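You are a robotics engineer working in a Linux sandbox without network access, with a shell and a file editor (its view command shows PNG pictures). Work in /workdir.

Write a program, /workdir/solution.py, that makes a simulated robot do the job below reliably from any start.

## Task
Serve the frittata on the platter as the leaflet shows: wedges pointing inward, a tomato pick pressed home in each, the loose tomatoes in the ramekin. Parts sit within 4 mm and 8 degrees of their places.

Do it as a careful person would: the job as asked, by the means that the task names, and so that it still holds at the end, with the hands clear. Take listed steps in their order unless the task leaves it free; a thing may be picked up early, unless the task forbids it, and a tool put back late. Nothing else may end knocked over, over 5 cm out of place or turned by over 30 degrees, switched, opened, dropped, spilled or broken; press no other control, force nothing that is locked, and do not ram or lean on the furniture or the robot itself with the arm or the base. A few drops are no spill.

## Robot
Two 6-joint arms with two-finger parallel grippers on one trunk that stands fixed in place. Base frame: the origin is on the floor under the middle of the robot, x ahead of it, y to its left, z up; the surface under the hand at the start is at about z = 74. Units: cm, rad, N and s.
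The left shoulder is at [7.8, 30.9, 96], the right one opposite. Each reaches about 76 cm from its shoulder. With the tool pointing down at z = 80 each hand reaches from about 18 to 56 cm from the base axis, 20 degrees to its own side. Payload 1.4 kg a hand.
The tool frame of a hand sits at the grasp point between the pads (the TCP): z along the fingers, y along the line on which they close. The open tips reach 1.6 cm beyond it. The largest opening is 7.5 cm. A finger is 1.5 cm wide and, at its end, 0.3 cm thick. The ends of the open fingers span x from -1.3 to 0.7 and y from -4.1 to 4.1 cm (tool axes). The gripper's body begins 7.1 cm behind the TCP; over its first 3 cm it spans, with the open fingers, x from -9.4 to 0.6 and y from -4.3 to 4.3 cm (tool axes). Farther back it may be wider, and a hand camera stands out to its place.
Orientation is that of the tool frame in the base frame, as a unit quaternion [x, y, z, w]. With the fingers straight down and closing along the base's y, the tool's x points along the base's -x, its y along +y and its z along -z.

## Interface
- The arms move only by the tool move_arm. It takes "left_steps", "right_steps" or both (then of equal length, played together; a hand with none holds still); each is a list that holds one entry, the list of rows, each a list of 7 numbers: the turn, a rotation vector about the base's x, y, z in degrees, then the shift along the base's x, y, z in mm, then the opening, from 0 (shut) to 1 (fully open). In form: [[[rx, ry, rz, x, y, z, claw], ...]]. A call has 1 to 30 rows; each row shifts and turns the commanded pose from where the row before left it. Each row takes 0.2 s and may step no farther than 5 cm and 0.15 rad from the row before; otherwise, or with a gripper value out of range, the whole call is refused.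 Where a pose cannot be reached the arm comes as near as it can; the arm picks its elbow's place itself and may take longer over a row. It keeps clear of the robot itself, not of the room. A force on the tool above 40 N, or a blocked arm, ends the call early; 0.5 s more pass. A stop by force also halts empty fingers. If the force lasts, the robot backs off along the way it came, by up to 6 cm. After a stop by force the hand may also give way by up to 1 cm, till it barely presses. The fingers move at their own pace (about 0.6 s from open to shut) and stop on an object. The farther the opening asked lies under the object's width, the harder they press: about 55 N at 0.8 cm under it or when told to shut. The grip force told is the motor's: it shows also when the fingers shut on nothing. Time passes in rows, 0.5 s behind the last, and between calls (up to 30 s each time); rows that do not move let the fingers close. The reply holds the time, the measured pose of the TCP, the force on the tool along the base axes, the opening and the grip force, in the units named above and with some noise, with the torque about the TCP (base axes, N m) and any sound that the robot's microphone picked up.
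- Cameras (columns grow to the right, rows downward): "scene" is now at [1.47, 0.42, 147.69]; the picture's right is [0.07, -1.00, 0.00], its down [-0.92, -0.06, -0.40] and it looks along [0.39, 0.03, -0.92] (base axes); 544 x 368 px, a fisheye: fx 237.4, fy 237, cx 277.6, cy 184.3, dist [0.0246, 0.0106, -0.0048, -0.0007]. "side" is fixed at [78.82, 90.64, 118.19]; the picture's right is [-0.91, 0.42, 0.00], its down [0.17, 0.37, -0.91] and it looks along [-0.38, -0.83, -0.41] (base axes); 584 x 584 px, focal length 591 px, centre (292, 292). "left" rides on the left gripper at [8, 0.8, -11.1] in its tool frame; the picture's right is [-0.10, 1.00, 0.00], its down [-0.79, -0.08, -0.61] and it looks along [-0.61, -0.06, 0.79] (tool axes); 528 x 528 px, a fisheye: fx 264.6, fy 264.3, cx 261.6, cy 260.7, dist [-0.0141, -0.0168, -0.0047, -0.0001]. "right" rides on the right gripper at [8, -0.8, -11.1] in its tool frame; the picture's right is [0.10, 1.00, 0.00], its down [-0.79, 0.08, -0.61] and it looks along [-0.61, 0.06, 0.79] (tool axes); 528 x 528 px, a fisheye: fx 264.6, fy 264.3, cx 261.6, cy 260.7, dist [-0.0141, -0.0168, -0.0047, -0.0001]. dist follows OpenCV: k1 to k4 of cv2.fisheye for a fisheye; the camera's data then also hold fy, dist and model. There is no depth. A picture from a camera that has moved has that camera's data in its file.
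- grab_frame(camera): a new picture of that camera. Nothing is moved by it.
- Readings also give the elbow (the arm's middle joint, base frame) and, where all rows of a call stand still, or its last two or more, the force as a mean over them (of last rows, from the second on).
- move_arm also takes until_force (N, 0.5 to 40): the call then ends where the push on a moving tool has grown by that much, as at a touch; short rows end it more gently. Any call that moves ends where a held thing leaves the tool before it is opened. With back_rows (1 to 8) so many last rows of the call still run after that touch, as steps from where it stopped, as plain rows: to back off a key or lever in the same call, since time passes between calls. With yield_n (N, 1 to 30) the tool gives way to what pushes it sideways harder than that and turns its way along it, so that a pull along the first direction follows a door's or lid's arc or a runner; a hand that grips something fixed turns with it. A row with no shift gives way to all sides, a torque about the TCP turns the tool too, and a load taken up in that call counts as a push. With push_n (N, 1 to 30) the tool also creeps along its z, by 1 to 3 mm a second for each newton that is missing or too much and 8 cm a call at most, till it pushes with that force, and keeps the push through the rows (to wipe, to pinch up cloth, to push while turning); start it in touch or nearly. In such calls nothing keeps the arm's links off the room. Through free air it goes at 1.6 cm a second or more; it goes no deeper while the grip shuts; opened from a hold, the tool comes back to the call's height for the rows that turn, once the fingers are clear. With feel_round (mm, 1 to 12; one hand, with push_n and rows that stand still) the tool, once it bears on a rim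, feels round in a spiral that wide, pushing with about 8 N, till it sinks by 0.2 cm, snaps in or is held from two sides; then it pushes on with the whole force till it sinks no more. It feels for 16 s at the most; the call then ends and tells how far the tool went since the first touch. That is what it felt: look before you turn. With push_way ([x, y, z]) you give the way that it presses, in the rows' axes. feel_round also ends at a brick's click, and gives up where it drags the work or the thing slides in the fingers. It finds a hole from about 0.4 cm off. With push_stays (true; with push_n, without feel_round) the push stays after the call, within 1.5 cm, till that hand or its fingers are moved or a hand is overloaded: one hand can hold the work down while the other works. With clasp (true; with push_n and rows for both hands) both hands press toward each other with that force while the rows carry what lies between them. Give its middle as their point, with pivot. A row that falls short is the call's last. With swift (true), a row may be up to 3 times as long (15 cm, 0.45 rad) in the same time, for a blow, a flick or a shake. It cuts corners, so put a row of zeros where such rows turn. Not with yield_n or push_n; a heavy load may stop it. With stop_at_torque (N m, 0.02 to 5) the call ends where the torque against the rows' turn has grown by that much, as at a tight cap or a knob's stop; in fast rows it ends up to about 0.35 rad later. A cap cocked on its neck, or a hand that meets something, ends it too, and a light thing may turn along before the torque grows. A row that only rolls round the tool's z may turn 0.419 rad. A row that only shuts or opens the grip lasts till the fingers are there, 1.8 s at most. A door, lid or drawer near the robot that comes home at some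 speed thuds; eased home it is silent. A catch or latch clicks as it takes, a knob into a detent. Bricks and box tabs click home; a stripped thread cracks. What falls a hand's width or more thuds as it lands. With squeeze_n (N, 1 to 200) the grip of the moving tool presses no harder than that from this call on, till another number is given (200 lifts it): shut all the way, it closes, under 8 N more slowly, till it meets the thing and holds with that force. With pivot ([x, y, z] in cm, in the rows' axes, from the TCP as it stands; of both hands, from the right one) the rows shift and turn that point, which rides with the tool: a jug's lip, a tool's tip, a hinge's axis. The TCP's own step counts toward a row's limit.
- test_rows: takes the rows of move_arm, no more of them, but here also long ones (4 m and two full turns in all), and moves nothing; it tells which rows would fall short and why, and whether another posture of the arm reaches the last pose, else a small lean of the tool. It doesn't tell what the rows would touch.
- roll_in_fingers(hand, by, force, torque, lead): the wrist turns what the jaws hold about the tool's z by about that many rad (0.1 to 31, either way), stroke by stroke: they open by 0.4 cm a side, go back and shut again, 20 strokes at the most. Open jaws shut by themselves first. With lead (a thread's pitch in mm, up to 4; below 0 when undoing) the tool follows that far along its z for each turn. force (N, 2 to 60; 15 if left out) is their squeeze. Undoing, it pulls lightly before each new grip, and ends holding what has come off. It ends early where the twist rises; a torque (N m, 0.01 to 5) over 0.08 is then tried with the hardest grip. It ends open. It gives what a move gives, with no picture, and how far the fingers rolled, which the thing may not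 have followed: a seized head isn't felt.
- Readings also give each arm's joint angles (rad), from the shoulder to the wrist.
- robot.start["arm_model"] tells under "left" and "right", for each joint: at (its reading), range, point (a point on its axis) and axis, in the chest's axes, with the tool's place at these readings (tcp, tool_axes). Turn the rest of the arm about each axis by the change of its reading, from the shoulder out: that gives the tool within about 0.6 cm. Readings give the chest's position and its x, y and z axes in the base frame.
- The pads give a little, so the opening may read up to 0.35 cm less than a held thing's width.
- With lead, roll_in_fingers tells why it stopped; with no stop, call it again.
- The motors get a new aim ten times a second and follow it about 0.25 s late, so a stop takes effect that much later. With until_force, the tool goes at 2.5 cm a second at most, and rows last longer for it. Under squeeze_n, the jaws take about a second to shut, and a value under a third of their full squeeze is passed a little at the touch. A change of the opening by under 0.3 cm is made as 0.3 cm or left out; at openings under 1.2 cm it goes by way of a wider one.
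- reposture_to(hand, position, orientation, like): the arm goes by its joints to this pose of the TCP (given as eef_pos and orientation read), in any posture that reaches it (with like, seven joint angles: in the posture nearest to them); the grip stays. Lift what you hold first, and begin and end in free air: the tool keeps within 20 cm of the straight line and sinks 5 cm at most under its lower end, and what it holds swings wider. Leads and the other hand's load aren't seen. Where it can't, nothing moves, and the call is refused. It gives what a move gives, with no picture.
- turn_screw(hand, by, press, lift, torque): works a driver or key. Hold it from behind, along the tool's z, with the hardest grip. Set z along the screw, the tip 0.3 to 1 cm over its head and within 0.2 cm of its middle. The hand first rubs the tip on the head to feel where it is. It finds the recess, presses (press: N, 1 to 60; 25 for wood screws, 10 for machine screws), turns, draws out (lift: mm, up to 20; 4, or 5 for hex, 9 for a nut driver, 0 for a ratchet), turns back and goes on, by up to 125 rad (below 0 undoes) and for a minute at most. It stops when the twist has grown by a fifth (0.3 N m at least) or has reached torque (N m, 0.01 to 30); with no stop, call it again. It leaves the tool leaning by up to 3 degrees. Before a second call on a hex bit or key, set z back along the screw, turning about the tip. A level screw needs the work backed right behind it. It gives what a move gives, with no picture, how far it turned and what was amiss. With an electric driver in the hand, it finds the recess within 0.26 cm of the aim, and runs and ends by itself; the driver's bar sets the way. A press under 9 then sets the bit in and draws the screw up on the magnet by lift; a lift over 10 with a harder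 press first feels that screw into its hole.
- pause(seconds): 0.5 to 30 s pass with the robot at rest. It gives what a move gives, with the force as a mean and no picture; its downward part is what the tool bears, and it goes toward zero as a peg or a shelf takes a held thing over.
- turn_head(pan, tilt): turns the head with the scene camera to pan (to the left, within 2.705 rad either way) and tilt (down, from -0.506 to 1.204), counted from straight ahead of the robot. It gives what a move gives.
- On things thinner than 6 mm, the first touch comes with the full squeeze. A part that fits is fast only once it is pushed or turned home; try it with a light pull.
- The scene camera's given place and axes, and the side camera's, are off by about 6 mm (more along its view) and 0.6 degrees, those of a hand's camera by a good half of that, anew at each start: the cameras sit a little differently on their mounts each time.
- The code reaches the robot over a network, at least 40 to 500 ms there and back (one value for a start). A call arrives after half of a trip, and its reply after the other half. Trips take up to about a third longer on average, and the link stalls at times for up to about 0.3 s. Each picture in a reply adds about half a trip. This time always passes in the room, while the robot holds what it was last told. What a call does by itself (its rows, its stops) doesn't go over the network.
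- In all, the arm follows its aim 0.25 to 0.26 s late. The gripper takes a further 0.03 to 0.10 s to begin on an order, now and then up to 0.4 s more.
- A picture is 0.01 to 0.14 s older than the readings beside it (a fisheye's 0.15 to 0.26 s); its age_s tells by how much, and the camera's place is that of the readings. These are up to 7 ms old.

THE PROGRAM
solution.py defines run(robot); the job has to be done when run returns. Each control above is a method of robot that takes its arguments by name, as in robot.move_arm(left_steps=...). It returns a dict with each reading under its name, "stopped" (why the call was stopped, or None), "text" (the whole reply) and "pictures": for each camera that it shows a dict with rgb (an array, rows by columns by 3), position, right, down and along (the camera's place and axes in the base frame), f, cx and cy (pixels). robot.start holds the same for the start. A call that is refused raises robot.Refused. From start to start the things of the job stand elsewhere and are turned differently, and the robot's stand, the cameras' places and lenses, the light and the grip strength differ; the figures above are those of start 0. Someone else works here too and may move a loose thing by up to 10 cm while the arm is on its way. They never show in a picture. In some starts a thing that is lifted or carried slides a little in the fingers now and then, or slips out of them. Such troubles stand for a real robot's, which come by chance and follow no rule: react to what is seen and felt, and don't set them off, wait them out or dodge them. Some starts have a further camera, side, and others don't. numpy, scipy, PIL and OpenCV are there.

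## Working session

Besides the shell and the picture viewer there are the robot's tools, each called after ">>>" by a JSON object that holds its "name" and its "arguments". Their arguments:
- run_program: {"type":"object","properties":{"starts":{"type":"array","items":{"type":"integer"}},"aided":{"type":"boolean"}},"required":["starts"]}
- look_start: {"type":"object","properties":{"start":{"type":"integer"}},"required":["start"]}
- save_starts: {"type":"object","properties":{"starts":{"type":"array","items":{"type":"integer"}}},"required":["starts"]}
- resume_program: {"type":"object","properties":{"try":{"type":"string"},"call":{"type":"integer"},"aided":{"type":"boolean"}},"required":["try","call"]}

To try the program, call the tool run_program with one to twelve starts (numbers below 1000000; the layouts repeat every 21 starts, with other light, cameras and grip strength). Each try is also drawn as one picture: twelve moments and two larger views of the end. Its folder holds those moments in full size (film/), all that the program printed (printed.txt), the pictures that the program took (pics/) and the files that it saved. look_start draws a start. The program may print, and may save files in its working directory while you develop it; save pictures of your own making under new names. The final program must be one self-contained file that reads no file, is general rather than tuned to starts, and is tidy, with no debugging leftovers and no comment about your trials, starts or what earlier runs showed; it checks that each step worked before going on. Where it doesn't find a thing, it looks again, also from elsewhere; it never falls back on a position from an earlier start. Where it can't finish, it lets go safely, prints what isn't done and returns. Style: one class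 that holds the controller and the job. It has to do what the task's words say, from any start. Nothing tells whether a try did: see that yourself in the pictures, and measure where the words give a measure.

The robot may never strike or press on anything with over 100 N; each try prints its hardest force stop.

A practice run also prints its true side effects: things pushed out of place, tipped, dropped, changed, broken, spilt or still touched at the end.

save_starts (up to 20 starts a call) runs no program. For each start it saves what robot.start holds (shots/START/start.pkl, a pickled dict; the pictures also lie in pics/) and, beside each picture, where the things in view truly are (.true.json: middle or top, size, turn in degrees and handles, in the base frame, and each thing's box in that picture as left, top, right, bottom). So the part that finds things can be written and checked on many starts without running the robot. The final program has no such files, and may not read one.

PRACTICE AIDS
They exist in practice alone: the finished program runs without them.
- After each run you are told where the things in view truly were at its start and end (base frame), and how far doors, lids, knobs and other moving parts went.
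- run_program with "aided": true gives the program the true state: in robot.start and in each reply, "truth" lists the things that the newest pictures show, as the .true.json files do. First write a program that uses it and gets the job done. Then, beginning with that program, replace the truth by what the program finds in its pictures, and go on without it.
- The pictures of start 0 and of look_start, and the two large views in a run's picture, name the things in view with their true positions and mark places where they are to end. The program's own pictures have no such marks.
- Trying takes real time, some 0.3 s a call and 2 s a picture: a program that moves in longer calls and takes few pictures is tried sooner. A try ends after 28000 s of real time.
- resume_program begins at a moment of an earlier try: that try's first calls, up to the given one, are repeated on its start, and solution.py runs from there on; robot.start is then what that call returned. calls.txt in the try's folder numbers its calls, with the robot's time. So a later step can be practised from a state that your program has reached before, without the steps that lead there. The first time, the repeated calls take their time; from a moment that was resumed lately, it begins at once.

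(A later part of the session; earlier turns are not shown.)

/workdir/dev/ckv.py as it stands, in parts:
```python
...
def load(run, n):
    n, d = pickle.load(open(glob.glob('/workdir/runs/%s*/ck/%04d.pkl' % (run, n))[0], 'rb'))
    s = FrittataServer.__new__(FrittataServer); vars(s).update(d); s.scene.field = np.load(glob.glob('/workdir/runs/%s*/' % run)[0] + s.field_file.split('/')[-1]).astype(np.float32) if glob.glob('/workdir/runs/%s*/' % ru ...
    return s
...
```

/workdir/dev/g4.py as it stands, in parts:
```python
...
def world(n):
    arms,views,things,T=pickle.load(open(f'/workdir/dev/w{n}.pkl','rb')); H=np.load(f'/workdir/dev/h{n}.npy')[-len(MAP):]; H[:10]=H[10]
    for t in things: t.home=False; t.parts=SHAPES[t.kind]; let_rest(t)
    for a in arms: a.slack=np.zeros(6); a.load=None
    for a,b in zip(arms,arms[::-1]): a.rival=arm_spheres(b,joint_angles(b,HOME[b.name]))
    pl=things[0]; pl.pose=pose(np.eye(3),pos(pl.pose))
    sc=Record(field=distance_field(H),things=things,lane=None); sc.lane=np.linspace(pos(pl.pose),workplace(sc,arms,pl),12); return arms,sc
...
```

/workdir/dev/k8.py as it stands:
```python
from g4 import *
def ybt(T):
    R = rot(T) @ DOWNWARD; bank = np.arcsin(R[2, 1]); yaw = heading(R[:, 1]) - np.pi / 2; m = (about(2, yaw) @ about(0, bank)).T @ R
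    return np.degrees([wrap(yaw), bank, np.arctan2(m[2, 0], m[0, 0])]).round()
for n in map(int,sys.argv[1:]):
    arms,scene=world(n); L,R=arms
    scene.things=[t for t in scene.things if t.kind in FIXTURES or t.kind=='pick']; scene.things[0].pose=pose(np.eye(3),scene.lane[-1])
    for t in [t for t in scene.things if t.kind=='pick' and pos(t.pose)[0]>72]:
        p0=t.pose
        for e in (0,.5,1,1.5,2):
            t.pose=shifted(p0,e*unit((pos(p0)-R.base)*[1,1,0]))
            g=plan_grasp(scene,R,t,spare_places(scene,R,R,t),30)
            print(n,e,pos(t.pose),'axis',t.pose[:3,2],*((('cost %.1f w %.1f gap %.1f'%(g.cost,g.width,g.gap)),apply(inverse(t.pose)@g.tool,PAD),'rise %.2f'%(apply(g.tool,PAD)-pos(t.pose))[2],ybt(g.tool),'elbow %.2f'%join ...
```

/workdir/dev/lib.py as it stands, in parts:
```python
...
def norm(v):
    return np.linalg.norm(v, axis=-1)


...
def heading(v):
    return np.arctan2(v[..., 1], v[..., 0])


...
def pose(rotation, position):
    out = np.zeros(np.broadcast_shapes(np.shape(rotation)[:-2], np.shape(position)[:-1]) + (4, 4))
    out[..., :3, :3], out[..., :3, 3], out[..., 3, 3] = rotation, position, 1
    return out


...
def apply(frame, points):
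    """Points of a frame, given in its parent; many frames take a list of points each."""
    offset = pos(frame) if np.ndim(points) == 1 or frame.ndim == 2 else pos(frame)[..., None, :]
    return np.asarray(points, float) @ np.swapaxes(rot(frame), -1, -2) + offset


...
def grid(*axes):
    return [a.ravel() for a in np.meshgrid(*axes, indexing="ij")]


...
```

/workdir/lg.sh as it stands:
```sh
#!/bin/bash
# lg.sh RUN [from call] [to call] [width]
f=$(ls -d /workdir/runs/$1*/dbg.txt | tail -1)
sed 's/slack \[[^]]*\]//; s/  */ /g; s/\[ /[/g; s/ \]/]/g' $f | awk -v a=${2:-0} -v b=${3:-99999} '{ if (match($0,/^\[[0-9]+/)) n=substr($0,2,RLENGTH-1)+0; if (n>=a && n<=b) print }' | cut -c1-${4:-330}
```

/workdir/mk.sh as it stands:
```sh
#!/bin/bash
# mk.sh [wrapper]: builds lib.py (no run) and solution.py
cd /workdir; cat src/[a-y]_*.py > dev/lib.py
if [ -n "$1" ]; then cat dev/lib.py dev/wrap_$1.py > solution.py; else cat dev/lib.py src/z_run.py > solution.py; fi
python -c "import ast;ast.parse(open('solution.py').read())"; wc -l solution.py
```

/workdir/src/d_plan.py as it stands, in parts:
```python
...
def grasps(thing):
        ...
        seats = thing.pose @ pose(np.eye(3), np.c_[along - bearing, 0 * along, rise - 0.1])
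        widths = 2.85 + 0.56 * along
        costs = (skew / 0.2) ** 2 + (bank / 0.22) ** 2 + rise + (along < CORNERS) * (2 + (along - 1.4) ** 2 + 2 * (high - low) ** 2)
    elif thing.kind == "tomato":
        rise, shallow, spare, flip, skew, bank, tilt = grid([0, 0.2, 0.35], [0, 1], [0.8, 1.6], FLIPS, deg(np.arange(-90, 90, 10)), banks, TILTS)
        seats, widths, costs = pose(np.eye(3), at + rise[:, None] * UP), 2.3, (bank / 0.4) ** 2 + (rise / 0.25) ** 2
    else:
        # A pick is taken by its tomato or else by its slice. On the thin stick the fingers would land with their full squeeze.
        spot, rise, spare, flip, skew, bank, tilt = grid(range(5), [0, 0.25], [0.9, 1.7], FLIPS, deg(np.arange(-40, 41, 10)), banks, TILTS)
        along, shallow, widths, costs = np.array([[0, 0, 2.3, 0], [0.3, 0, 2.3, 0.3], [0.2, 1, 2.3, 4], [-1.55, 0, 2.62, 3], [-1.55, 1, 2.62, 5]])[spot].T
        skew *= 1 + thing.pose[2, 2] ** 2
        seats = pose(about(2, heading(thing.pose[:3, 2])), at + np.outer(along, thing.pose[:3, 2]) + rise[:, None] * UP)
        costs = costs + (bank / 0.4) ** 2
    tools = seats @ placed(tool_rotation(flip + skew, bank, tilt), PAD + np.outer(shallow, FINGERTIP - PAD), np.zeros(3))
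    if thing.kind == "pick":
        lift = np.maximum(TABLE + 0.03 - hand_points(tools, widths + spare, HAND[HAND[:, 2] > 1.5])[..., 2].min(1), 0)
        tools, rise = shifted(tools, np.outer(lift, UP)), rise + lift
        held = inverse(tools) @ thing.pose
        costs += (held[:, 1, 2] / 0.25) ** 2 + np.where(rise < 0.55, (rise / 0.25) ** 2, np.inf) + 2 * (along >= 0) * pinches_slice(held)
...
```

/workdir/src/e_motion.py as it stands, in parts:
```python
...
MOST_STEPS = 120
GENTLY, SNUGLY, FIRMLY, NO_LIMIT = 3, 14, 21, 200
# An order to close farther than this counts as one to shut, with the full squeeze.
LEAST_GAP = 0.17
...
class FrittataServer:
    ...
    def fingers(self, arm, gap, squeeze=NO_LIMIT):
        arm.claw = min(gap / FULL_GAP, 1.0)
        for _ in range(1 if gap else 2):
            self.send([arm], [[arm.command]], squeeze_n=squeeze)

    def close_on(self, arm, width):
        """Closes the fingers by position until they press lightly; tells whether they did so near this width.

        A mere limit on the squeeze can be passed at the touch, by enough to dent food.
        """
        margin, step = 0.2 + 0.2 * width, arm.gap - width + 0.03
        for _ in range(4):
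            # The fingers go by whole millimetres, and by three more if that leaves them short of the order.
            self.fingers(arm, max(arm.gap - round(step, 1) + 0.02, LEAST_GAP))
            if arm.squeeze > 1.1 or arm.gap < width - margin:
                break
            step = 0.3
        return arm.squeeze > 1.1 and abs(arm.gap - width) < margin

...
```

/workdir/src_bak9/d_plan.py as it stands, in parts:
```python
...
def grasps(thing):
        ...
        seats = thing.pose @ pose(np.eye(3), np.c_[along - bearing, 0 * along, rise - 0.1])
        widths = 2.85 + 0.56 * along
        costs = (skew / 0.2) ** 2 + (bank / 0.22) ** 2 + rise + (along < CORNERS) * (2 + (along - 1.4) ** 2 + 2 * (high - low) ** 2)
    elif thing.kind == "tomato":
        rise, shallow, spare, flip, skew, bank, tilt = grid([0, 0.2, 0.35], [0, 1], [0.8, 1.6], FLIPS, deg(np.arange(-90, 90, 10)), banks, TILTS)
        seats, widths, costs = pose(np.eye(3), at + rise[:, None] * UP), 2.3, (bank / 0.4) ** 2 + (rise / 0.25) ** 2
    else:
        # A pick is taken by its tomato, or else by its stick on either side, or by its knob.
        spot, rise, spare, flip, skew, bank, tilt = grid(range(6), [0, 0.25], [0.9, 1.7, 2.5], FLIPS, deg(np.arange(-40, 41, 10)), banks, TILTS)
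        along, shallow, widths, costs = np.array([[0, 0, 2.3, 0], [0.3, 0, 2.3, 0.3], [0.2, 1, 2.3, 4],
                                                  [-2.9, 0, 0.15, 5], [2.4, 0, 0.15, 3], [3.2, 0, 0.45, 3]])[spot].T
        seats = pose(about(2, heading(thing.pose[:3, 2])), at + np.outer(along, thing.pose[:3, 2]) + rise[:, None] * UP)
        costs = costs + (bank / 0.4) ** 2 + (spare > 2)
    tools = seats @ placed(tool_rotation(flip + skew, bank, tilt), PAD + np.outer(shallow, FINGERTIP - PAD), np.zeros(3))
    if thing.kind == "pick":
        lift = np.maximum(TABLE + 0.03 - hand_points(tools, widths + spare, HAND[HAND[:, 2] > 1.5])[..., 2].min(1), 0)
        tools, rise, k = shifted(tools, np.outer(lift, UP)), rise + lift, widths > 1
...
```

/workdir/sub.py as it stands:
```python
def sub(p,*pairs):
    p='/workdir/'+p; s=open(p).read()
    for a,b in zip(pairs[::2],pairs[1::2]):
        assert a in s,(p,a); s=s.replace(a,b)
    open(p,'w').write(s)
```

```bash
cd /workdir; cat runs/048_start35/printed.txt | head -60; cat runs/048_start13/printed.txt | head -50; tail -30 solution.py | cut -c1-200
```

```text
200 -0.02/-0.28 -0.04/-0.28 -0.02/-0.28 -0.02/-0.28 -0.02/-0.32 -0.04/-0.28 0.02/-0.32 -0.02/-0.28 1.3
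12 -0.02/-0.28 -0.08/-0.28 -0.04/-0.40 0.10/-0.40 0.08/-0.40 0.22/-0.32 -0.04/-0.36 0.18/-0.28 1.8
200 -0.00/-0.32 0.00/-0.32 -0.02/-0.32 0.02/-0.32 -0.02/-0.28 0.00/-0.32 0.08/-0.36 -0.04/-0.32 1.2
12 0.08/-0.40 0.20/-0.28 0.00/-0.40 0.00/-0.40 -0.02/-0.40 0.04/-0.40 0.14/-0.32 0.22/-0.32 1.7
200 -0.03/-0.29 -0.01/-0.29 -0.01/-0.29 -0.03/-0.28 -0.03/-0.28 -0.02/-0.29 -0.01/-0.40 -0.02/-0.29 1.2
12 0.08/-0.29 0.20/-0.29 -0.02/-0.32 0.19/-0.29 0.04/-0.28 0.08/-0.28 0.02/-0.40 -0.09/-0.33 1.7
200 -0.02/-0.28 -0.02/-0.32 -0.02/-0.32 -0.02/-0.29 -0.02/-0.29 -0.02/-0.32 -0.05/-0.36 -0.02/-0.32 1.2
12 0.11/-0.32 0.20/-0.32 0.20/-0.32 0.15/-0.28 0.15/-0.28 0.21/-0.28 0.20/-0.26 -0.09/-0.33 1.8
import numpy as np
def run(robot):
    def f(gap, sq):
        r = robot.move_arm(right_steps=[[[0,0,0,0,0,0,gap/7.5]]], squeeze_n=sq); return r['right_finger_gap'], r['clock']
    rng=np.random.default_rng(0)
    for sq in (200,12,200,12):
        out=[]; ts=[]
        for w,spare in ((2.3,.9),(2.3,1.7),(2.3,.8),(5,1.4),(5,2.3),(2.62,.9),(0.4,2.2),(3.6,1.4)):
            g,t0=f(w+spare+rng.uniform(-.03,.03),sq); step=g-w+.03; o=g-round(step,1)+.02; g,t=f(o,sq); g2,_=f(g-.28,sq); out.append('%.2f/%.2f'%(g-o,g2-g)); ts.append(t-t0)
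        print(sq,*out,'%.1f'%np.mean(ts))
```

```bash
cd /workdir; for r in 045_start13 045_start34 045_start55 045_start35 046_start35 047_start13; do echo == $r; ./lg.sh $r 48 9999 200| grep "TAKE\|fingers\|PRINT\|TEXT\|HELD" | cut -c1-220 | head -24; done
```

```text
== 045_start13
[48 129s] TAKE right ramekin [67.06 -22.49 73.96] gap 2.6 cost 0.0 ybt [60. -15. 30.] at [-3.29 1.89 2.21] 
[56 180s] fingers 0.35 (0.4, 7.4)
[58 183s] fingers 0.00 21 (0.4, 21.0)
[63 195s] obs r | HELD [1.7 -3.25 3.82] at [32.83 -37.75 78.23] d[0.3 -0.27 -0.15 -0.01 -0.03 0.] m0.79/67 b30 true [32.7, -37.7, 79.9] 177.0/1
[70 214s] fingers 2.20 (2.2, 0.1)
[72 216s] TAKE right pick [78.86 -29.95 75.18] gap 3.5 cost 12.3 ybt [21. -32. 53.] at [-0.22 -0.12 -1.6] 
[76 231s] TAKE right pick [78.94 -29.98 75.19] gap 3.5 cost 10.7 ybt [23. -32. 51.] at [-0.19 -0.14 -1.62] I
[82 249s] fingers 2.61 (2.59, 0.9)
[83 251s] fingers 2.31 (2.41, 0.0)
[84 252s] fingers 2.13 (2.09, 0.0)
[85 253s] fingers 1.81 (1.8, 0.2)
[86 254s] fingers 3.52 (3.49, 0.2)
[87 257s] PRINT the grip on the pick failed
[94 276s] PRINT no pick can be reached
[101 293s] PRINT no pick can be reached
[108 314s] PRINT no pick can be reached
[115 331s] PRINT no pick can be reached
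[122 352s] PRINT no pick can be reached
[129 369s] PRINT no pick can be reached
[136 390s] PRINT no pick can be reached
== 045_start34
[48 124s] TAKE right ramekin [67.04 -22.49 73.95] gap 2.6 cost 0.0 ybt [75. -15. 30.] at [-3.67 0.97 2.21] 
 TEXT 53 stopped in row 1 (right hand): the held thing left the tool; the commanded pose is now the measured one
[53 168s] fingers 0.36 (0.36, 50.6)
[55 169s] fingers 0.00 21 (0.4, 21.6)
[60 182s] obs r | HELD [1.8 -3.22 3.68] at [32.9 -37.78 78.16] d[0.35 0.04 -0.31 0.02 -0.03 0.] m0.84/68 b30 true [32.8, -37.8, 79.8] 161.0/1
[68 203s] fingers 2.20 (2.21, 0.0)
[70 206s] TAKE right pick [78.85 -29.95 75.17] gap 3.5 cost 12.8 ybt [21. -32. 53.] at [-0.27 -0.13 -1.61] 
[74 220s] TAKE right pick [78.88 -30.02 75.18] gap 3.5 cost 10.6 ybt [24. -32. 51.] at [-0.21 -0.11 -1.62] I
[81 240s] fingers 2.62 (2.61, 0.2)
[82 241s] fingers 2.33 (2.41, 0.0)
[83 243s] fingers 2.13 (2.11, 0.1)
[84 244s] fingers 1.83 (1.82, 0.0)
[85 245s] fingers 3.52 (3.5, 0.0)
[86 248s] PRINT the grip on the pick failed
[93 266s] PRINT no pick can be reached
[100 286s] PRINT no pick can be reached
[107 303s] PRINT no pick can be reached
[114 323s] PRINT no pick can be reached
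[121 340s] PRINT no pick can be reached
[128 360s] PRINT no pick can be reached
[135 376s] PRINT no pick can be reached
== 045_start55
[48 118s] TAKE right ramekin [67.08 -22.33 73.95] gap 2.6 cost 0.0 ybt [45. -15. 30.] at [-2.68 2.68 2.22] 
[53 160s] fingers 0.36 (0.42, 7.7)
[55 162s] fingers 0.00 21 (0.39, 20.2)
[59 172s] obs r | HELD [1.71 -2.91 3.72] at [32.76 -37.71 78.26] d[0.35 0.2 -0.28 0.03 -0.05 0.] m0.85/65 b30 true [32.6, -37.9, 79.9] -165.0/1
[64 184s] fingers 2.19 (2.19, 0.0)
[66 187s] TAKE right pick [78.91 -29.74 75.18] gap 3.5 cost 13.4 ybt [22. -32. 51.] at [-0.27 0.04 -1.61] 
[70 200s] TAKE right pick [78.95 -29.84 75.18] gap 3.5 cost 11.0 ybt [24. -32. 51.] at [-0.24 0.03 -1.62] I
[77 220s] fingers 2.60 (2.64, 2.2)
[82 232s] obs r | HELD [-0.25 0.6 2.26] at [43.1 -41.88 79.79] d[0.17 0. 0.11 0.01 0.11 -0.] m1.00/28 b148 true [42.9, -42.0, 79.8] -29.0/105
[89 249s] fingers 3.84 (3.84, 0.0)
== 045_start35
[48 131s] TAKE right ramekin [66.02 -27.1 73.96] gap 2.6 cost 0.0 ybt [-75. 15. 15.] at [-3.67 -0.99 2.2] 
[54 178s] fingers 0.36 (0.44, 8.5)
[56 180s] fingers 0.00 21 (0.4, 21.0)
[61 196s] obs r | HELD [0.72 3.14 4.14] at [32.93 -45.54 78.31] d[-0.84 0.75 0.46 0. 0.05 -0.06] m0.84/58 b16 true [32.7, -45.7, 79.9] -123.0/1
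[69 218s] fingers 2.20 (2.2, 0.1)
[71 221s] TAKE right pick [78.04 -35.23 75.17] gap 3.2 cost 12.0 ybt [-28. 24. 53.] at [-0.29 0.12 -0.09] 
[76 242s] TAKE right pick [78.05 -35.24 75.19] gap 3.2 cost 11.9 ybt [-29. 24. 53.] at [-0.28 0.1 -0.07] I
[82 259s] fingers 2.32 (2.28, 0.6)
 TEXT 83 stopped in row 1 (right hand): the held thing left the tool; the commanded pose is now the measured one
[83 260s] fingers 2.00 (1.8, 43.4)
[89 282s] obs r | HELD [0.1 -0.11 0.68] at [35.2 -29.9 80.32] d[0. 0. 0. 0. 0. 0.] m0.46/24 b-49 true [43.6, -29.5, 75.8] 71.0/96
[93 293s] fingers 3.00 (3.0, 0.1)
== 046_start35
== 047_start13ls: cannot access '/workdir/runs/046_start35*/dbg.txt': No such file or directory
ls: cannot access '/workdir/runs/047_start13*/dbg.txt': No such file or directory
```

```bash
cd /workdir; for r in 046_start35 047_start13; do echo == $r; cat runs/$r/printed.txt | cut -c1-400 | head -50; done; grep -h -B3 -A3 "held thing left" runs/04[345]*/dbg.txt | grep -A1 "row 1 " | cut -c1-150
```

```text
== 046_start35
2.28 0.3 258.6
2.0 10 2.08 9.0 260.2 None
2.0 10 2.08 9.3 261.2 None
1.7 10 2.08 9.4 262.3 None
3.3 10 3.28 0.1 264.1 None
2.32 10 2.36 0.3 265.4 None
2.0 10 2.0 21.1 266.6 None
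3.3 10 3.28 0.1 267.9 None
2.2 6 2.28 0.0 269.6 None
3.3 200 3.28 0.2 271.4 None
0 3 1.84 20.3 273.5 None
0 3 1.92 7.1 274.5 None
4.0 10 4.0 0.1 275.8 None
3.5 10 3.4 0.1 277.6 None
3.0 10 3.0 0.1 279.2 None
2.7 10 2.6 0.1 280.8 None
2.4 10 2.28 0.1 282.3 None
== 047_start13
2.61 200 2.59 0.5 [76.94, -30.69, 76.38] None []
2.31 200 2.41 0.0 [77.05, -30.72, 76.48] None []
2.0 200 2.02 0.1 [77.06, -30.72, 76.5] None []
   TEXT 631 stopped in row 1 (left hand): the held thing left the tool; the commanded pose is now the measured one
[631 1454s]   fingers 5.03 (5.05, 2.5)
--
   TEXT 363 stopped in row 1 (left hand): the held thing left the tool; the commanded pose is now the measured one
[363 860s]   fingers 5.04 (5.04, 2.6)
--
   TEXT 478 stopped in row 1 (left hand): the held thing left the tool; the commanded pose is now the measured one
[478 1121s]   fingers 5.04 (5.04, 2.2)
--
   TEXT 303 stopped in row 1 (left hand): the held thing left the tool; the commanded pose is now the measured one
[304 746s]   fingers 0.00 14 (1.58, 0.2)
--
   TEXT 367 stopped in row 1 (left hand): the held thing left the tool; the commanded pose is now the measured one
[367 1017s]   fingers 5.04 (5.05, 2.0)
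--
   TEXT 875 stopped in row 1 (left hand): the held thing left the tool; the commanded pose is now the measured one
[875 2172s]   fingers 5.04 (5.05, 2.4)
--
   TEXT 61 stopped in row 1 (right hand): the held thing left the tool; the commanded pose is now the measured one
[61 212s]   fingers 0.17 (0.22, 6.0)
--
   TEXT 60 stopped in row 1 (right hand): the held thing left the tool; the commanded pose is now the measured one
[60 185s]   fingers 0.46 (0.07, 0.0)
--
   TEXT 53 stopped in row 1 (right hand): the held thing left the tool; the commanded pose is now the measured one
[53 168s]   fingers 0.36 (0.36, 50.6)
--
   TEXT 83 stopped in row 1 (right hand): the held thing left the tool; the commanded pose is now the measured one
[83 260s]   fingers 2.00 (1.8, 43.4)
```

```bash
cd /workdir; python - <<'E'
from sub import sub
sub('src/e_motion.py','''        A mere limit on the squeeze can be passed at the touch, by enough to dent food.
        """
        margin, step = 0.2 + 0.2 * width, arm.gap - width + 0.03
        for _ in range(4):
            # The fingers go by whole millimetres, and by three more if that leaves them short of the order.
            self.fingers(arm, max(arm.gap - round(step, 1) + 0.02, LEAST_GAP))
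            if arm.squeeze > 1.1 or arm.gap < width - margin:
                break
            step = 0.3
''','''        A mere limit on the squeeze can be passed at the touch, by enough to dent food, and makes the position less exact.
        """
        margin, step, limit = 0.2 + 0.2 * width, arm.gap - width + 0.03, NO_LIMIT
        for _ in range(4):
            # The fingers go by whole millimetres, and by three more if that leaves them short of the order.
            self.fingers(arm, max(arm.gap - round(step, 1) + 0.02, LEAST_GAP), limit)
            if arm.squeeze > 1.1 or arm.gap < width - margin:
                break
            step, limit = 0.3, LIGHTLY
''','GENTLY, SNUGLY, FIRMLY, NO_LIMIT = 3, 14, 21, 200','GENTLY, LIGHTLY, SNUGLY, FIRMLY, NO_LIMIT = 3, 9, 14, 21, 200')
sub('src/d_plan.py','''grid(range(5), [0, 0.25]''','''grid(range(6), [0, 0.25]''','''[0.2, 1, 2.3, 4], [-1.55, 0, 2.62, 3], [-1.55, 1, 2.62, 5]])[spot].T''','''[0.2, 1, 2.3, 4],
                                                  [-0.6, 0, 2.62, 2], [-1.0, 0, 2.62, 4], [-1.5, 0, 2.62, 9]])[spot].T''')
E
./mk.sh dev; cd dev; sed -i 's/for e in (0,.5,1,1.5,2)/for e in (-1,-.5,0,.5,1)/' k8.py; time python k8.py 13 14 6
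```

```text
2443 solution.py
13 -1 [ 77.88 -30.06  75.18] axis [ 0.73  0.65 -0.21] cost 11.8 w 2.6 gap 3.5 [-0.25 -0.01 -0.65] rise 0.38 [ 21. -24.  53.] elbow 0.29
13 -0.5 [ 78.38 -30.06  75.18] axis [ 0.73  0.65 -0.21] cost 14.8 w 2.6 gap 3.5 [-0.45 -0.01 -0.7 ] rise 0.59 [ 21. -32.  53.] elbow 0.33
13 0 [ 78.88 -30.06  75.18] axis [ 0.73  0.65 -0.21] cost 16.7 w 2.6 gap 3.5 [-0.37 -0.01 -1.08] rise 0.59 [ 21. -32.  53.] elbow 0.28
13 0.5 [ 79.38 -30.06  75.18] axis [ 0.73  0.65 -0.21] -
13 1 [ 79.88 -30.07  75.18] axis [ 0.73  0.65 -0.21] -
14 -1 [ 77.14 -35.29  75.17] axis [-0.82  0.51 -0.25] cost 9.6 w 2.3 gap 3.2 [-0.08  0.23 -0.06] rise 0.25 [-21.  16.  53.] elbow 0.35
14 -0.5 [ 77.63 -35.32  75.17] axis [-0.82  0.51 -0.25] cost 10.9 w 2.3 gap 3.2 [-0.11  0.3  -0.08] rise 0.33 [-32.  24.  53.] elbow 0.41
14 0 [ 78.13 -35.36  75.17] axis [-0.82  0.51 -0.25] cost 11.9 w 2.3 gap 3.2 [-0.11  0.3  -0.08] rise 0.33 [-32.  24.  53.] elbow 0.30
14 0.5 [ 78.63 -35.4   75.17] axis [-0.82  0.51 -0.25] cost 15.0 w 2.3 gap 3.2 [-0.17  0.47 -0.13] rise 0.51 [-43.  32.  53.] elbow 0.39
14 1 [ 79.13 -35.44  75.17] axis [-0.82  0.51 -0.25] cost 16.5 w 2.3 gap 3.2 [-0.17  0.47 -0.13] rise 0.51 [-32.  32.  53.] elbow 0.28
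6 -1 [ 76.95 -29.24  75.23] axis [-0.96 -0.01 -0.26] cost 9.3 w 2.3 gap 3.2 [ 0.  0. -0.] rise 0.00 [-10.   8.  53.] elbow 0.35
6 -0.5 [ 77.45 -29.24  75.23] axis [-0.96 -0.01 -0.26] cost 9.7 w 2.3 gap 3.2 [ 0.  -0.   0.3] rise -0.08 [-10.   8.  53.] elbow 0.30
6 0 [ 77.95 -29.23  75.23] axis [-0.96 -0.01 -0.26] cost 11.8 w 2.3 gap 3.2 [-0.23  0.07  0.23] rise 0.17 [-21.  16.  53.] elbow 0.30
6 0.5 [ 78.45 -29.23  75.23] axis [-0.96 -0.01 -0.26] cost 14.6 w 2.3 gap 3.2 [-0.32  0.1   0.21] rise 0.26 [-21.  24.  53.] elbow 0.37
6 1 [ 78.95 -29.22  75.23] axis [-0.96 -0.01 -0.26] cost 17.9 w 2.3 gap 3.2 [-0.49  0.15  0.16] rise 0.45 [-21.  32.  53.] elbow 0.41
real	0m13.014s
user	0m14.947s
sys	0m0.929s
```

```bash
cd /workdir/dev; (timeout 400 python sym.py 9 17 > /tmp/a.txt 2>&1 &) ; timeout 400 python sym.py 10 13 > /tmp/b.txt 2>&1; sleep 20; tail -8 /tmp/a.txt | cut -c1-400; tail -8 /tmp/b.txt | cut -c1-400; free -m; df -h /workdir | tail -1
```

```text
9 steps 28 asides 9 rows 4957 126s {'LIMIT left -0.28 rise': 1, 'LIMIT left -0.27 travel': 1, 'SEEK wedge [35. 46. 76.]': 1, 'TAKE r pick [ 60. -31.  75.] w 2.6 cost 13.0': 1, 'PRINT the frittata is served': 1}
17 steps 28 asides 6 rows 4520 66s {'TAKE l wedge [65. 24. 77.] w 5.0 cost 6.5': 1, 'PRINT the frittata is served': 1}
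10 steps 41 asides 5 rows 4218 186s {'TAKE r ramekin [ 81. -27.  74.] w 0.4 cost 7.5': 2, 'LIMIT left -0.14 rise': 1, 'LIMIT left -0.13 travel': 1, 'PRINT trying again: no pick can be reached': 14, 'SEEK pick [ 52. -16.  75.]': 14, 'PRINT not in place: pick (1 of 6)': 1}
13 steps 29 asides 5 rows 4412 65s {'TAKE r pick [ 49. -17.  75.] w 2.6 cost 7.0': 2, 'TAKE r pick [ 79. -30.  75.] w 2.6 cost 13.2': 2, 'PRINT the frittata is served': 1}
               total        used        free      shared  buff/cache   available
Mem:            3984         349        3471          13         408        3635
Swap:              0           0           0
/dev/vda        252G  8.1G   74G  10% /
```

```bash
cd /workdir/dev; cat sym.py; cat g4.py | head -40; ls ../shots | head -30; ls ../shots/10 ../shots/10/pics
```

```text
from g4 import *
import lib
class Sym(FrittataServer):
    """perfect execution, no vision"""
    def __init__(s, n, verbose=0):
        arms, s.scene = world(n); s.arms = arms; s.left, s.right = arms; s.platter = s.scene.things[0]; s.lost = []; s.v = verbose; s.log = []
        s.troubled, s.checked, s.failures, s.searches = False, False, Counter(), Counter(dict.fromkeys(ORDER, 9))
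        s.robot = Record(Refused=KeyError); s.reply = dict(text='snap', stopped=None); s.rows = s.calls = 0; s.turns = 0
        for t in s.scene.things: t.tries = 0; t.hole_seen = t.inspected = False
        for a in arms:
            a.way = np.zeros(6); a.squeeze = 0; a.claw = 1; a.gap = 7.5; a.midlines = [0]; s.put(a, joint_angles(a, HOME[a.name])); a.command = a.reading
    def put(s, a, q):
        r = q
        for _ in range(4): r = r + q - true_angles(a, r, a.way)
        a.reading = a.command = r
    def say(s, *a):
        s.log.append(' '.join(map(str, a)))
        if s.v: print(*a, flush=True)
    def follow(s, arms, paths, touching=False, **k):
        for a, p in zip(arms, paths):
            p = np.array(p); s.calls += 1; s.rows += len(p) + 4
            if joint_room(a, p).min() < -0.1 : s.say('LIMIT', a.name, joint_room(a, p).min().round(2), sys._getframe(2).f_code.co_name)
            s.put(a, p[-1])
            if a.claw * FULL_GAP > 0 and not a.load: a.gap = a.claw * FULL_GAP
    def send(s, arms, commands, **k):
        for a, c in zip(arms, commands): a.reading = a.command = np.array(c)[-1]
        return True
    def relax(s, arms): pass
    def fingers(s, a, gap, squeeze=20):
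        a.claw = gap / FULL_GAP; a.gap = gap or (a.gap if a.load else s.width); a.squeeze = 0 if gap else 5
    def close_on(s, a, width): a.gap = width; a.claw = width / FULL_GAP; a.squeeze = 4; return True
    def take_up(s, g):
        s.width = g.width
        s.say('TAKE', g.arm.name[0], g.thing.kind, pos(g.thing.pose).round(), 'w %.1f cost %.1f' % (g.width, g.cost)); return super().take_up(g)
    def slide_platter(s, goal): s.width = .5; s.say('SLIDE', goal); super().slide_platter(goal)
    def look(s, arm): t = true_pose(arm); return Record(tool=t, eye=t @ arm.seat, arm=arm)
    def observe(s, arm, *a, **k):
        if arm.load: arm.load.pose = true_pose(arm) @ arm.held
    def refit(s, *a, **k): pass
    def pivot(s, arm): s.turns = 0; super().pivot(arm)
    def sight_pick(s, arm):
        if s.turns: arm.held = pose(about(1, deg(45) - tip_angle(arm.held)) @ rot(arm.held), pos(arm.held))
        s.turns += 1
    def inspect(s, arm, thing, *a): thing.shown = 99; thing.match = 1; super().inspect(arm, thing, *a)
    def press_home(s, arm): pass
    def seek(s, t): s.say('SEEK', t.kind, pos(t.pose).round()); s.scene.things.append(t); t.tries = 0; t.hole_seen = t.inspected = False; t.pose = pose(levelled(t), pos(t.pose)); t.pose = shifted(t.pose, (TABLE + 0.05 - apply(t.pose, corners(t))[:, 2].min()) * UP)
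    def lay_aside(s, arm, user): t = arm.load; super().lay_aside(arm, user); s.say('ASIDE', t.kind, pos(t.pose).round(), t.pose[2, 2].round(2), true_pose(arm)[:3, 2].round(2))
    def shove(s, arm, w, push): s.say('SHOVE', pos(w.pose).round(), '%.1f' % push.cost); super().shove(arm, w, push)
lib.hole_depth = lambda views, face, others: np.sign(face[0, 2] + face[1, 2] * .3)
if __name__ == '__main__':
    v = sys.argv[1] == 'v'
    for n in map(int, sys.argv[1 + v:]):
        t0 = time.time(); s = Sym(n, v); lib.print = lambda *a: s.say('PRINT', *a); k = 0
        while s.step() and k < 90: k += 1
        s.report()
        keep = [l for l in s.log if not l.startswith(('TAKE', 'ASIDE', 'SLIDE')) or (l.startswith('TAKE') and float(l.split()[-1]) > 6)]
        print(n, 'steps', k, 'asides', sum(l.startswith('ASIDE') for l in s.log), 'rows', s.rows, '%.0fs' % (time.time() - t0), dict(Counter(keep)), flush=True)
        pickle.dump(s.scene.things, open(f'/tmp/sym{n}.pkl', 'wb'))
from off import *
from g1 import ybt
def world(n):
    arms,views,things,T=pickle.load(open(f'/workdir/dev/w{n}.pkl','rb')); H=np.load(f'/workdir/dev/h{n}.npy')[-len(MAP):]; H[:10]=H[10]
    for t in things: t.home=False; t.parts=SHAPES[t.kind]; let_rest(t)
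    for a in arms: a.slack=np.zeros(6); a.load=None
    for a,b in zip(arms,arms[::-1]): a.rival=arm_spheres(b,joint_angles(b,HOME[b.name]))
    pl=things[0]; pl.pose=pose(np.eye(3),pos(pl.pose))
    sc=Record(field=distance_field(H),things=things,lane=None); sc.lane=np.linspace(pos(pl.pose),workplace(sc,arms,pl),12); return arms,sc
if __name__=='__main__':
  for n in map(int,sys.argv[1:]):
    arms,scene=world(n); L,R=arms; pl=scene.things[0]; t0=time.time(); out=[]
    for t in scene.things:
        if t.kind in FIXTURES: continue
        arm=L if t.kind=='wedge' else R
        places={'wedge':choice(slots(pl)[2:3]),'ramekin':ramekin_places(pl)}.get(t.kind)
        p=None if on_its_side(t) else plan_grasp(scene,arm,t,places); s='%s%.1f'%(t.kind[0],p.cost) if p else t.kind[0]+'-'
        if not p or p.cost>5:
            p=plan_grasp(scene,arm,t,spare_places(scene,arm,arm,t)); s+='/S%.1f'%p.cost if p else '/S-'
            if not p and t.kind=='wedge':
                p=plan_shove(scene,arm,t); s+='/P%.1f'%p.cost if p else '/P-'
            if not p or p.cost>8: s+='(%.0f,%.0f)'%tuple(pos(t.pose)[:2])
        out.append(s)
    print(n,' '.join(out),flush=True)
0
1
10
11
12
13
14
15
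16
17
18
19
2
3
4
5
6
7
8
9
../shots/10:
pics
start.pkl

../shots/10/pics:
000_left.json
000_left.png
000_left.true.json
000_right.json
000_right.png
000_right.true.json
000_scene.json
000_scene.png
000_scene.true.json
000_side.json
000_side.png
000_side.true.json
```

```bash
cd /workdir/dev; cat > k9.py <<'E'
from g4 import *
n=int(sys.argv[1]); x,y=map(float,sys.argv[2:4])
arms,scene=world(n); L,R=arms
things=pickle.load(open(f'/tmp/sym{n}.pkl','rb')); scene.things=things
for t in things:
    if t.kind!='wedge': print(t.kind,pos(t.pose),t.pose[:3,2] if t.kind=='pick' else np.degrees(heading(t.pose[:3,0])))
im=np.full((900,900,3),255,np.uint8); k=30
def px(P): return np.int32(np.c_[450-(P[:,1]-y)*k,450-(P[:,0]-x)*k])
H=(scene.field[...,2]<=0)
for p in px(MAP[H]): cv2.circle(im,tuple(p),6,(160,160,160),-1)
for t in things:
    for part in t.parts: cv2.polylines(im,[cv2.convexHull(px(apply(t.pose,part.points)))],True,(0,0,200) if t.kind=='pick' else (0,0,0),1)
cv2.imwrite('/workdir/v/a.png',im)
E
python k9.py 10 52 -16
```

```text
platter [41.76  0.68 74.  ] 0.0
board [55.35 30.98 73.99] -1.5017943487146284
tray [ 44.11 -26.91  74.05] -0.07377008592590645
holder [ 54.49 -25.33  74.  ] -0.8025282877597779
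ramekin [41.76  0.68 74.8 ] 180.0
tomato [43.51  0.68 76.39] 31.61555323230502
tomato [40.01  0.68 76.39] 2.8777954749945502
tomato [41.76  2.43 76.39] 152.0889892767019
tomato [41.76 -1.07 76.39] 96.62789637222225
pick [ 52.13 -16.31  75.27] [-1.   -0.   -0.08]
```

View /workdir/v/a.png

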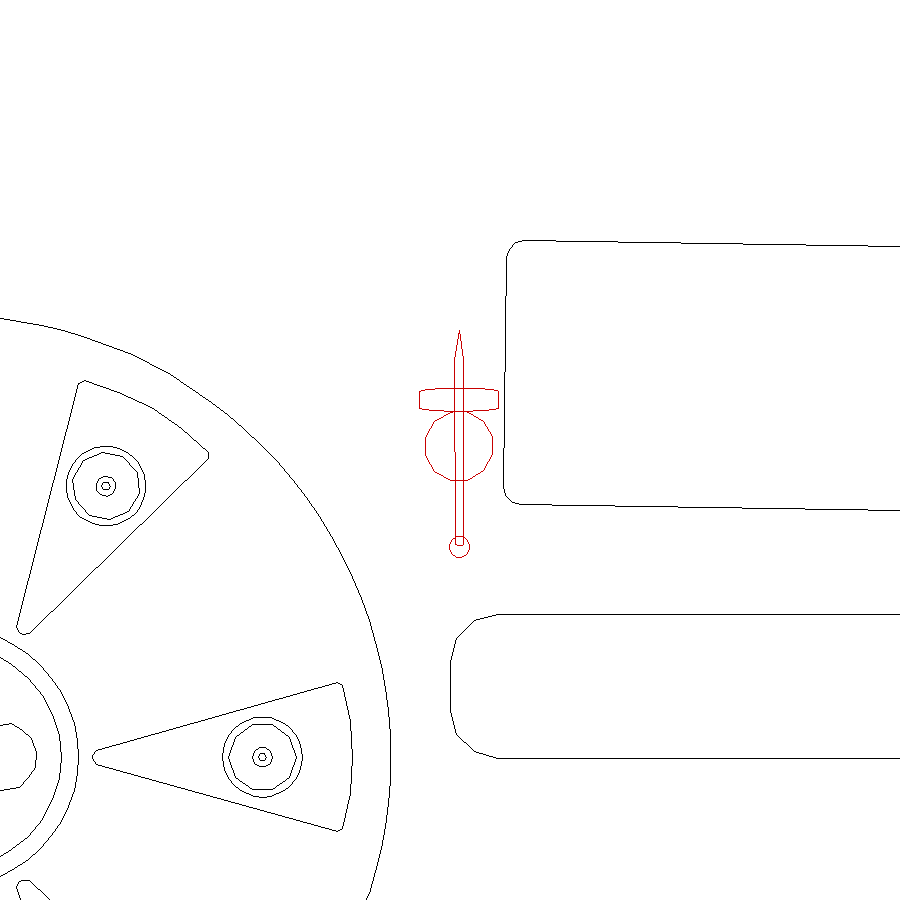

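```bash
cd /workdir/dev; cat > k9.py <<'E'
from g4 import *
out=[]
for a in sys.argv[1:]:
    n,x,y=a.split(','); n=int(n); x=float(x); y=float(y)
    arms,scene=world(n); L,R=arms; things=scene.things
    im=np.full((450,450,3),255,np.uint8); k=20
    def px(P): return np.int32(np.c_[225-(P[:,1]-y)*k,225-(P[:,0]-x)*k])
    H=(scene.field[...,2]<=0)
    for p in px(MAP[H]): cv2.circle(im,tuple(p),4,(160,160,160),-1)
    for t in things:
        if t.kind=='pick' and norm(pos(t.pose)[:2]-[x,y])<3: print(n,pos(t.pose),t.pose[:3,2])
        for part in t.parts: cv2.polylines(im,[cv2.convexHull(px(apply(t.pose,part.points)))],True,(0,0,200) if t.kind=='pick' else (0,0,0),1)
    out.append(cv2.copyMakeBorder(im,1,1,1,1,cv2.BORDER_CONSTANT))
cv2.imwrite('/workdir/v/a.png',np.hstack(out))
E
python k9.py 9,60,-31 13,49,-17 13,78,-30; cat > k10.py <<'E'
from g4 import *
for n in range(20):
    arms,scene=world(n); print(n,[(round(float(t.pose[2,3]-TABLE),2),round(float(t.pose[2,2]),2)) for t in scene.things if t.kind=='pick'])
E
python k10.py
```

```text
9 [ 60.29 -30.64  75.18] [-0.02  0.97 -0.25]
13 [ 49.09 -16.73  75.22] [ 0.7   0.67 -0.26]
13 [ 78.88 -30.06  75.18] [ 0.73  0.65 -0.21]
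0 [(1.21, -0.25), (1.2, -0.26), (1.14, -0.26), (1.23, -0.26), (1.2, -0.25), (1.21, -0.19)]
1 [(1.21, -0.26), (1.87, -0.16), (1.22, -0.2), (1.84, 0.33), (1.21, -0.26), (1.18, -0.25)]
2 [(1.2, -0.26), (1.22, -0.26), (1.2, -0.25), (1.18, -0.25), (1.18, -0.26), (1.44, -0.1)]
3 [(1.2, -0.26), (1.2, -0.2), (1.22, -0.26), (1.2, -0.26), (1.54, 0.08), (1.45, -0.32)]
4 [(1.18, -0.09), (1.22, -0.26), (1.21, -0.23), (1.2, -0.16), (1.21, -0.21), (1.77, -0.14)]
5 [(1.21, -0.26), (1.22, -0.27), (1.23, -0.26), (2.43, 0.58), (1.18, -0.25), (1.19, -0.24)]
6 [(1.84, 0.32), (1.2, -0.25), (1.19, -0.25), (1.21, -0.26), (1.2, -0.25), (1.23, -0.26)]
7 [(1.19, -0.25), (1.2, -0.22), (1.18, -0.19), (1.17, -0.11), (1.2, -0.26), (1.26, -0.16)]
8 [(1.21, -0.26), (1.17, -0.14), (1.23, -0.12), (1.23, -0.26), (1.19, -0.25), (1.18, -0.25)]
9 [(1.2, -0.25), (1.18, -0.25), (1.16, -0.25), (1.18, -0.25), (1.2, -0.25), (1.25, -0.21)]
10 [(1.18, -0.1), (1.24, -0.26), (1.17, -0.25), (1.19, -0.25), (1.16, -0.25), (1.22, -0.17)]
11 [(1.21, -0.11), (1.23, -0.09), (1.18, -0.26), (1.16, -0.25), (1.17, -0.25), (1.24, -0.2)]
12 [(1.2, -0.25), (1.82, -0.14), (1.23, -0.26), (1.18, -0.1), (1.22, -0.26), (1.16, -0.25)]
13 [(1.2, -0.26), (1.17, -0.25), (1.19, -0.25), (1.22, -0.26), (1.22, -0.26), (1.18, -0.21)]
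14 [(1.19, -0.25), (1.19, -0.25), (1.82, 0.19), (1.82, -0.18), (1.17, -0.25), (1.42, -0.11)]
15 [(1.2, -0.26), (4.27, 1.0), (1.19, 0.17), (1.51, 0.13), (1.23, -0.26), (1.19, -0.08)]
16 [(1.21, -0.08), (1.2, -0.26), (1.17, -0.25), (1.18, -0.25), (1.21, -0.26), (1.22, 0.0)]
17 [(1.19, -0.25), (1.17, -0.13), (1.22, -0.26), (1.2, -0.26), (1.19, 0.0), (1.7, -0.14)]
18 [(1.22, -0.27), (1.18, -0.25), (1.19, -0.1), (1.17, -0.25), (1.21, -0.26), (1.17, -0.25)]
19 [(1.15, -0.25), (1.19, -0.26), (1.21, -0.26), (1.21, -0.26), (1.77, 0.26), (1.28, -0.26)]
```

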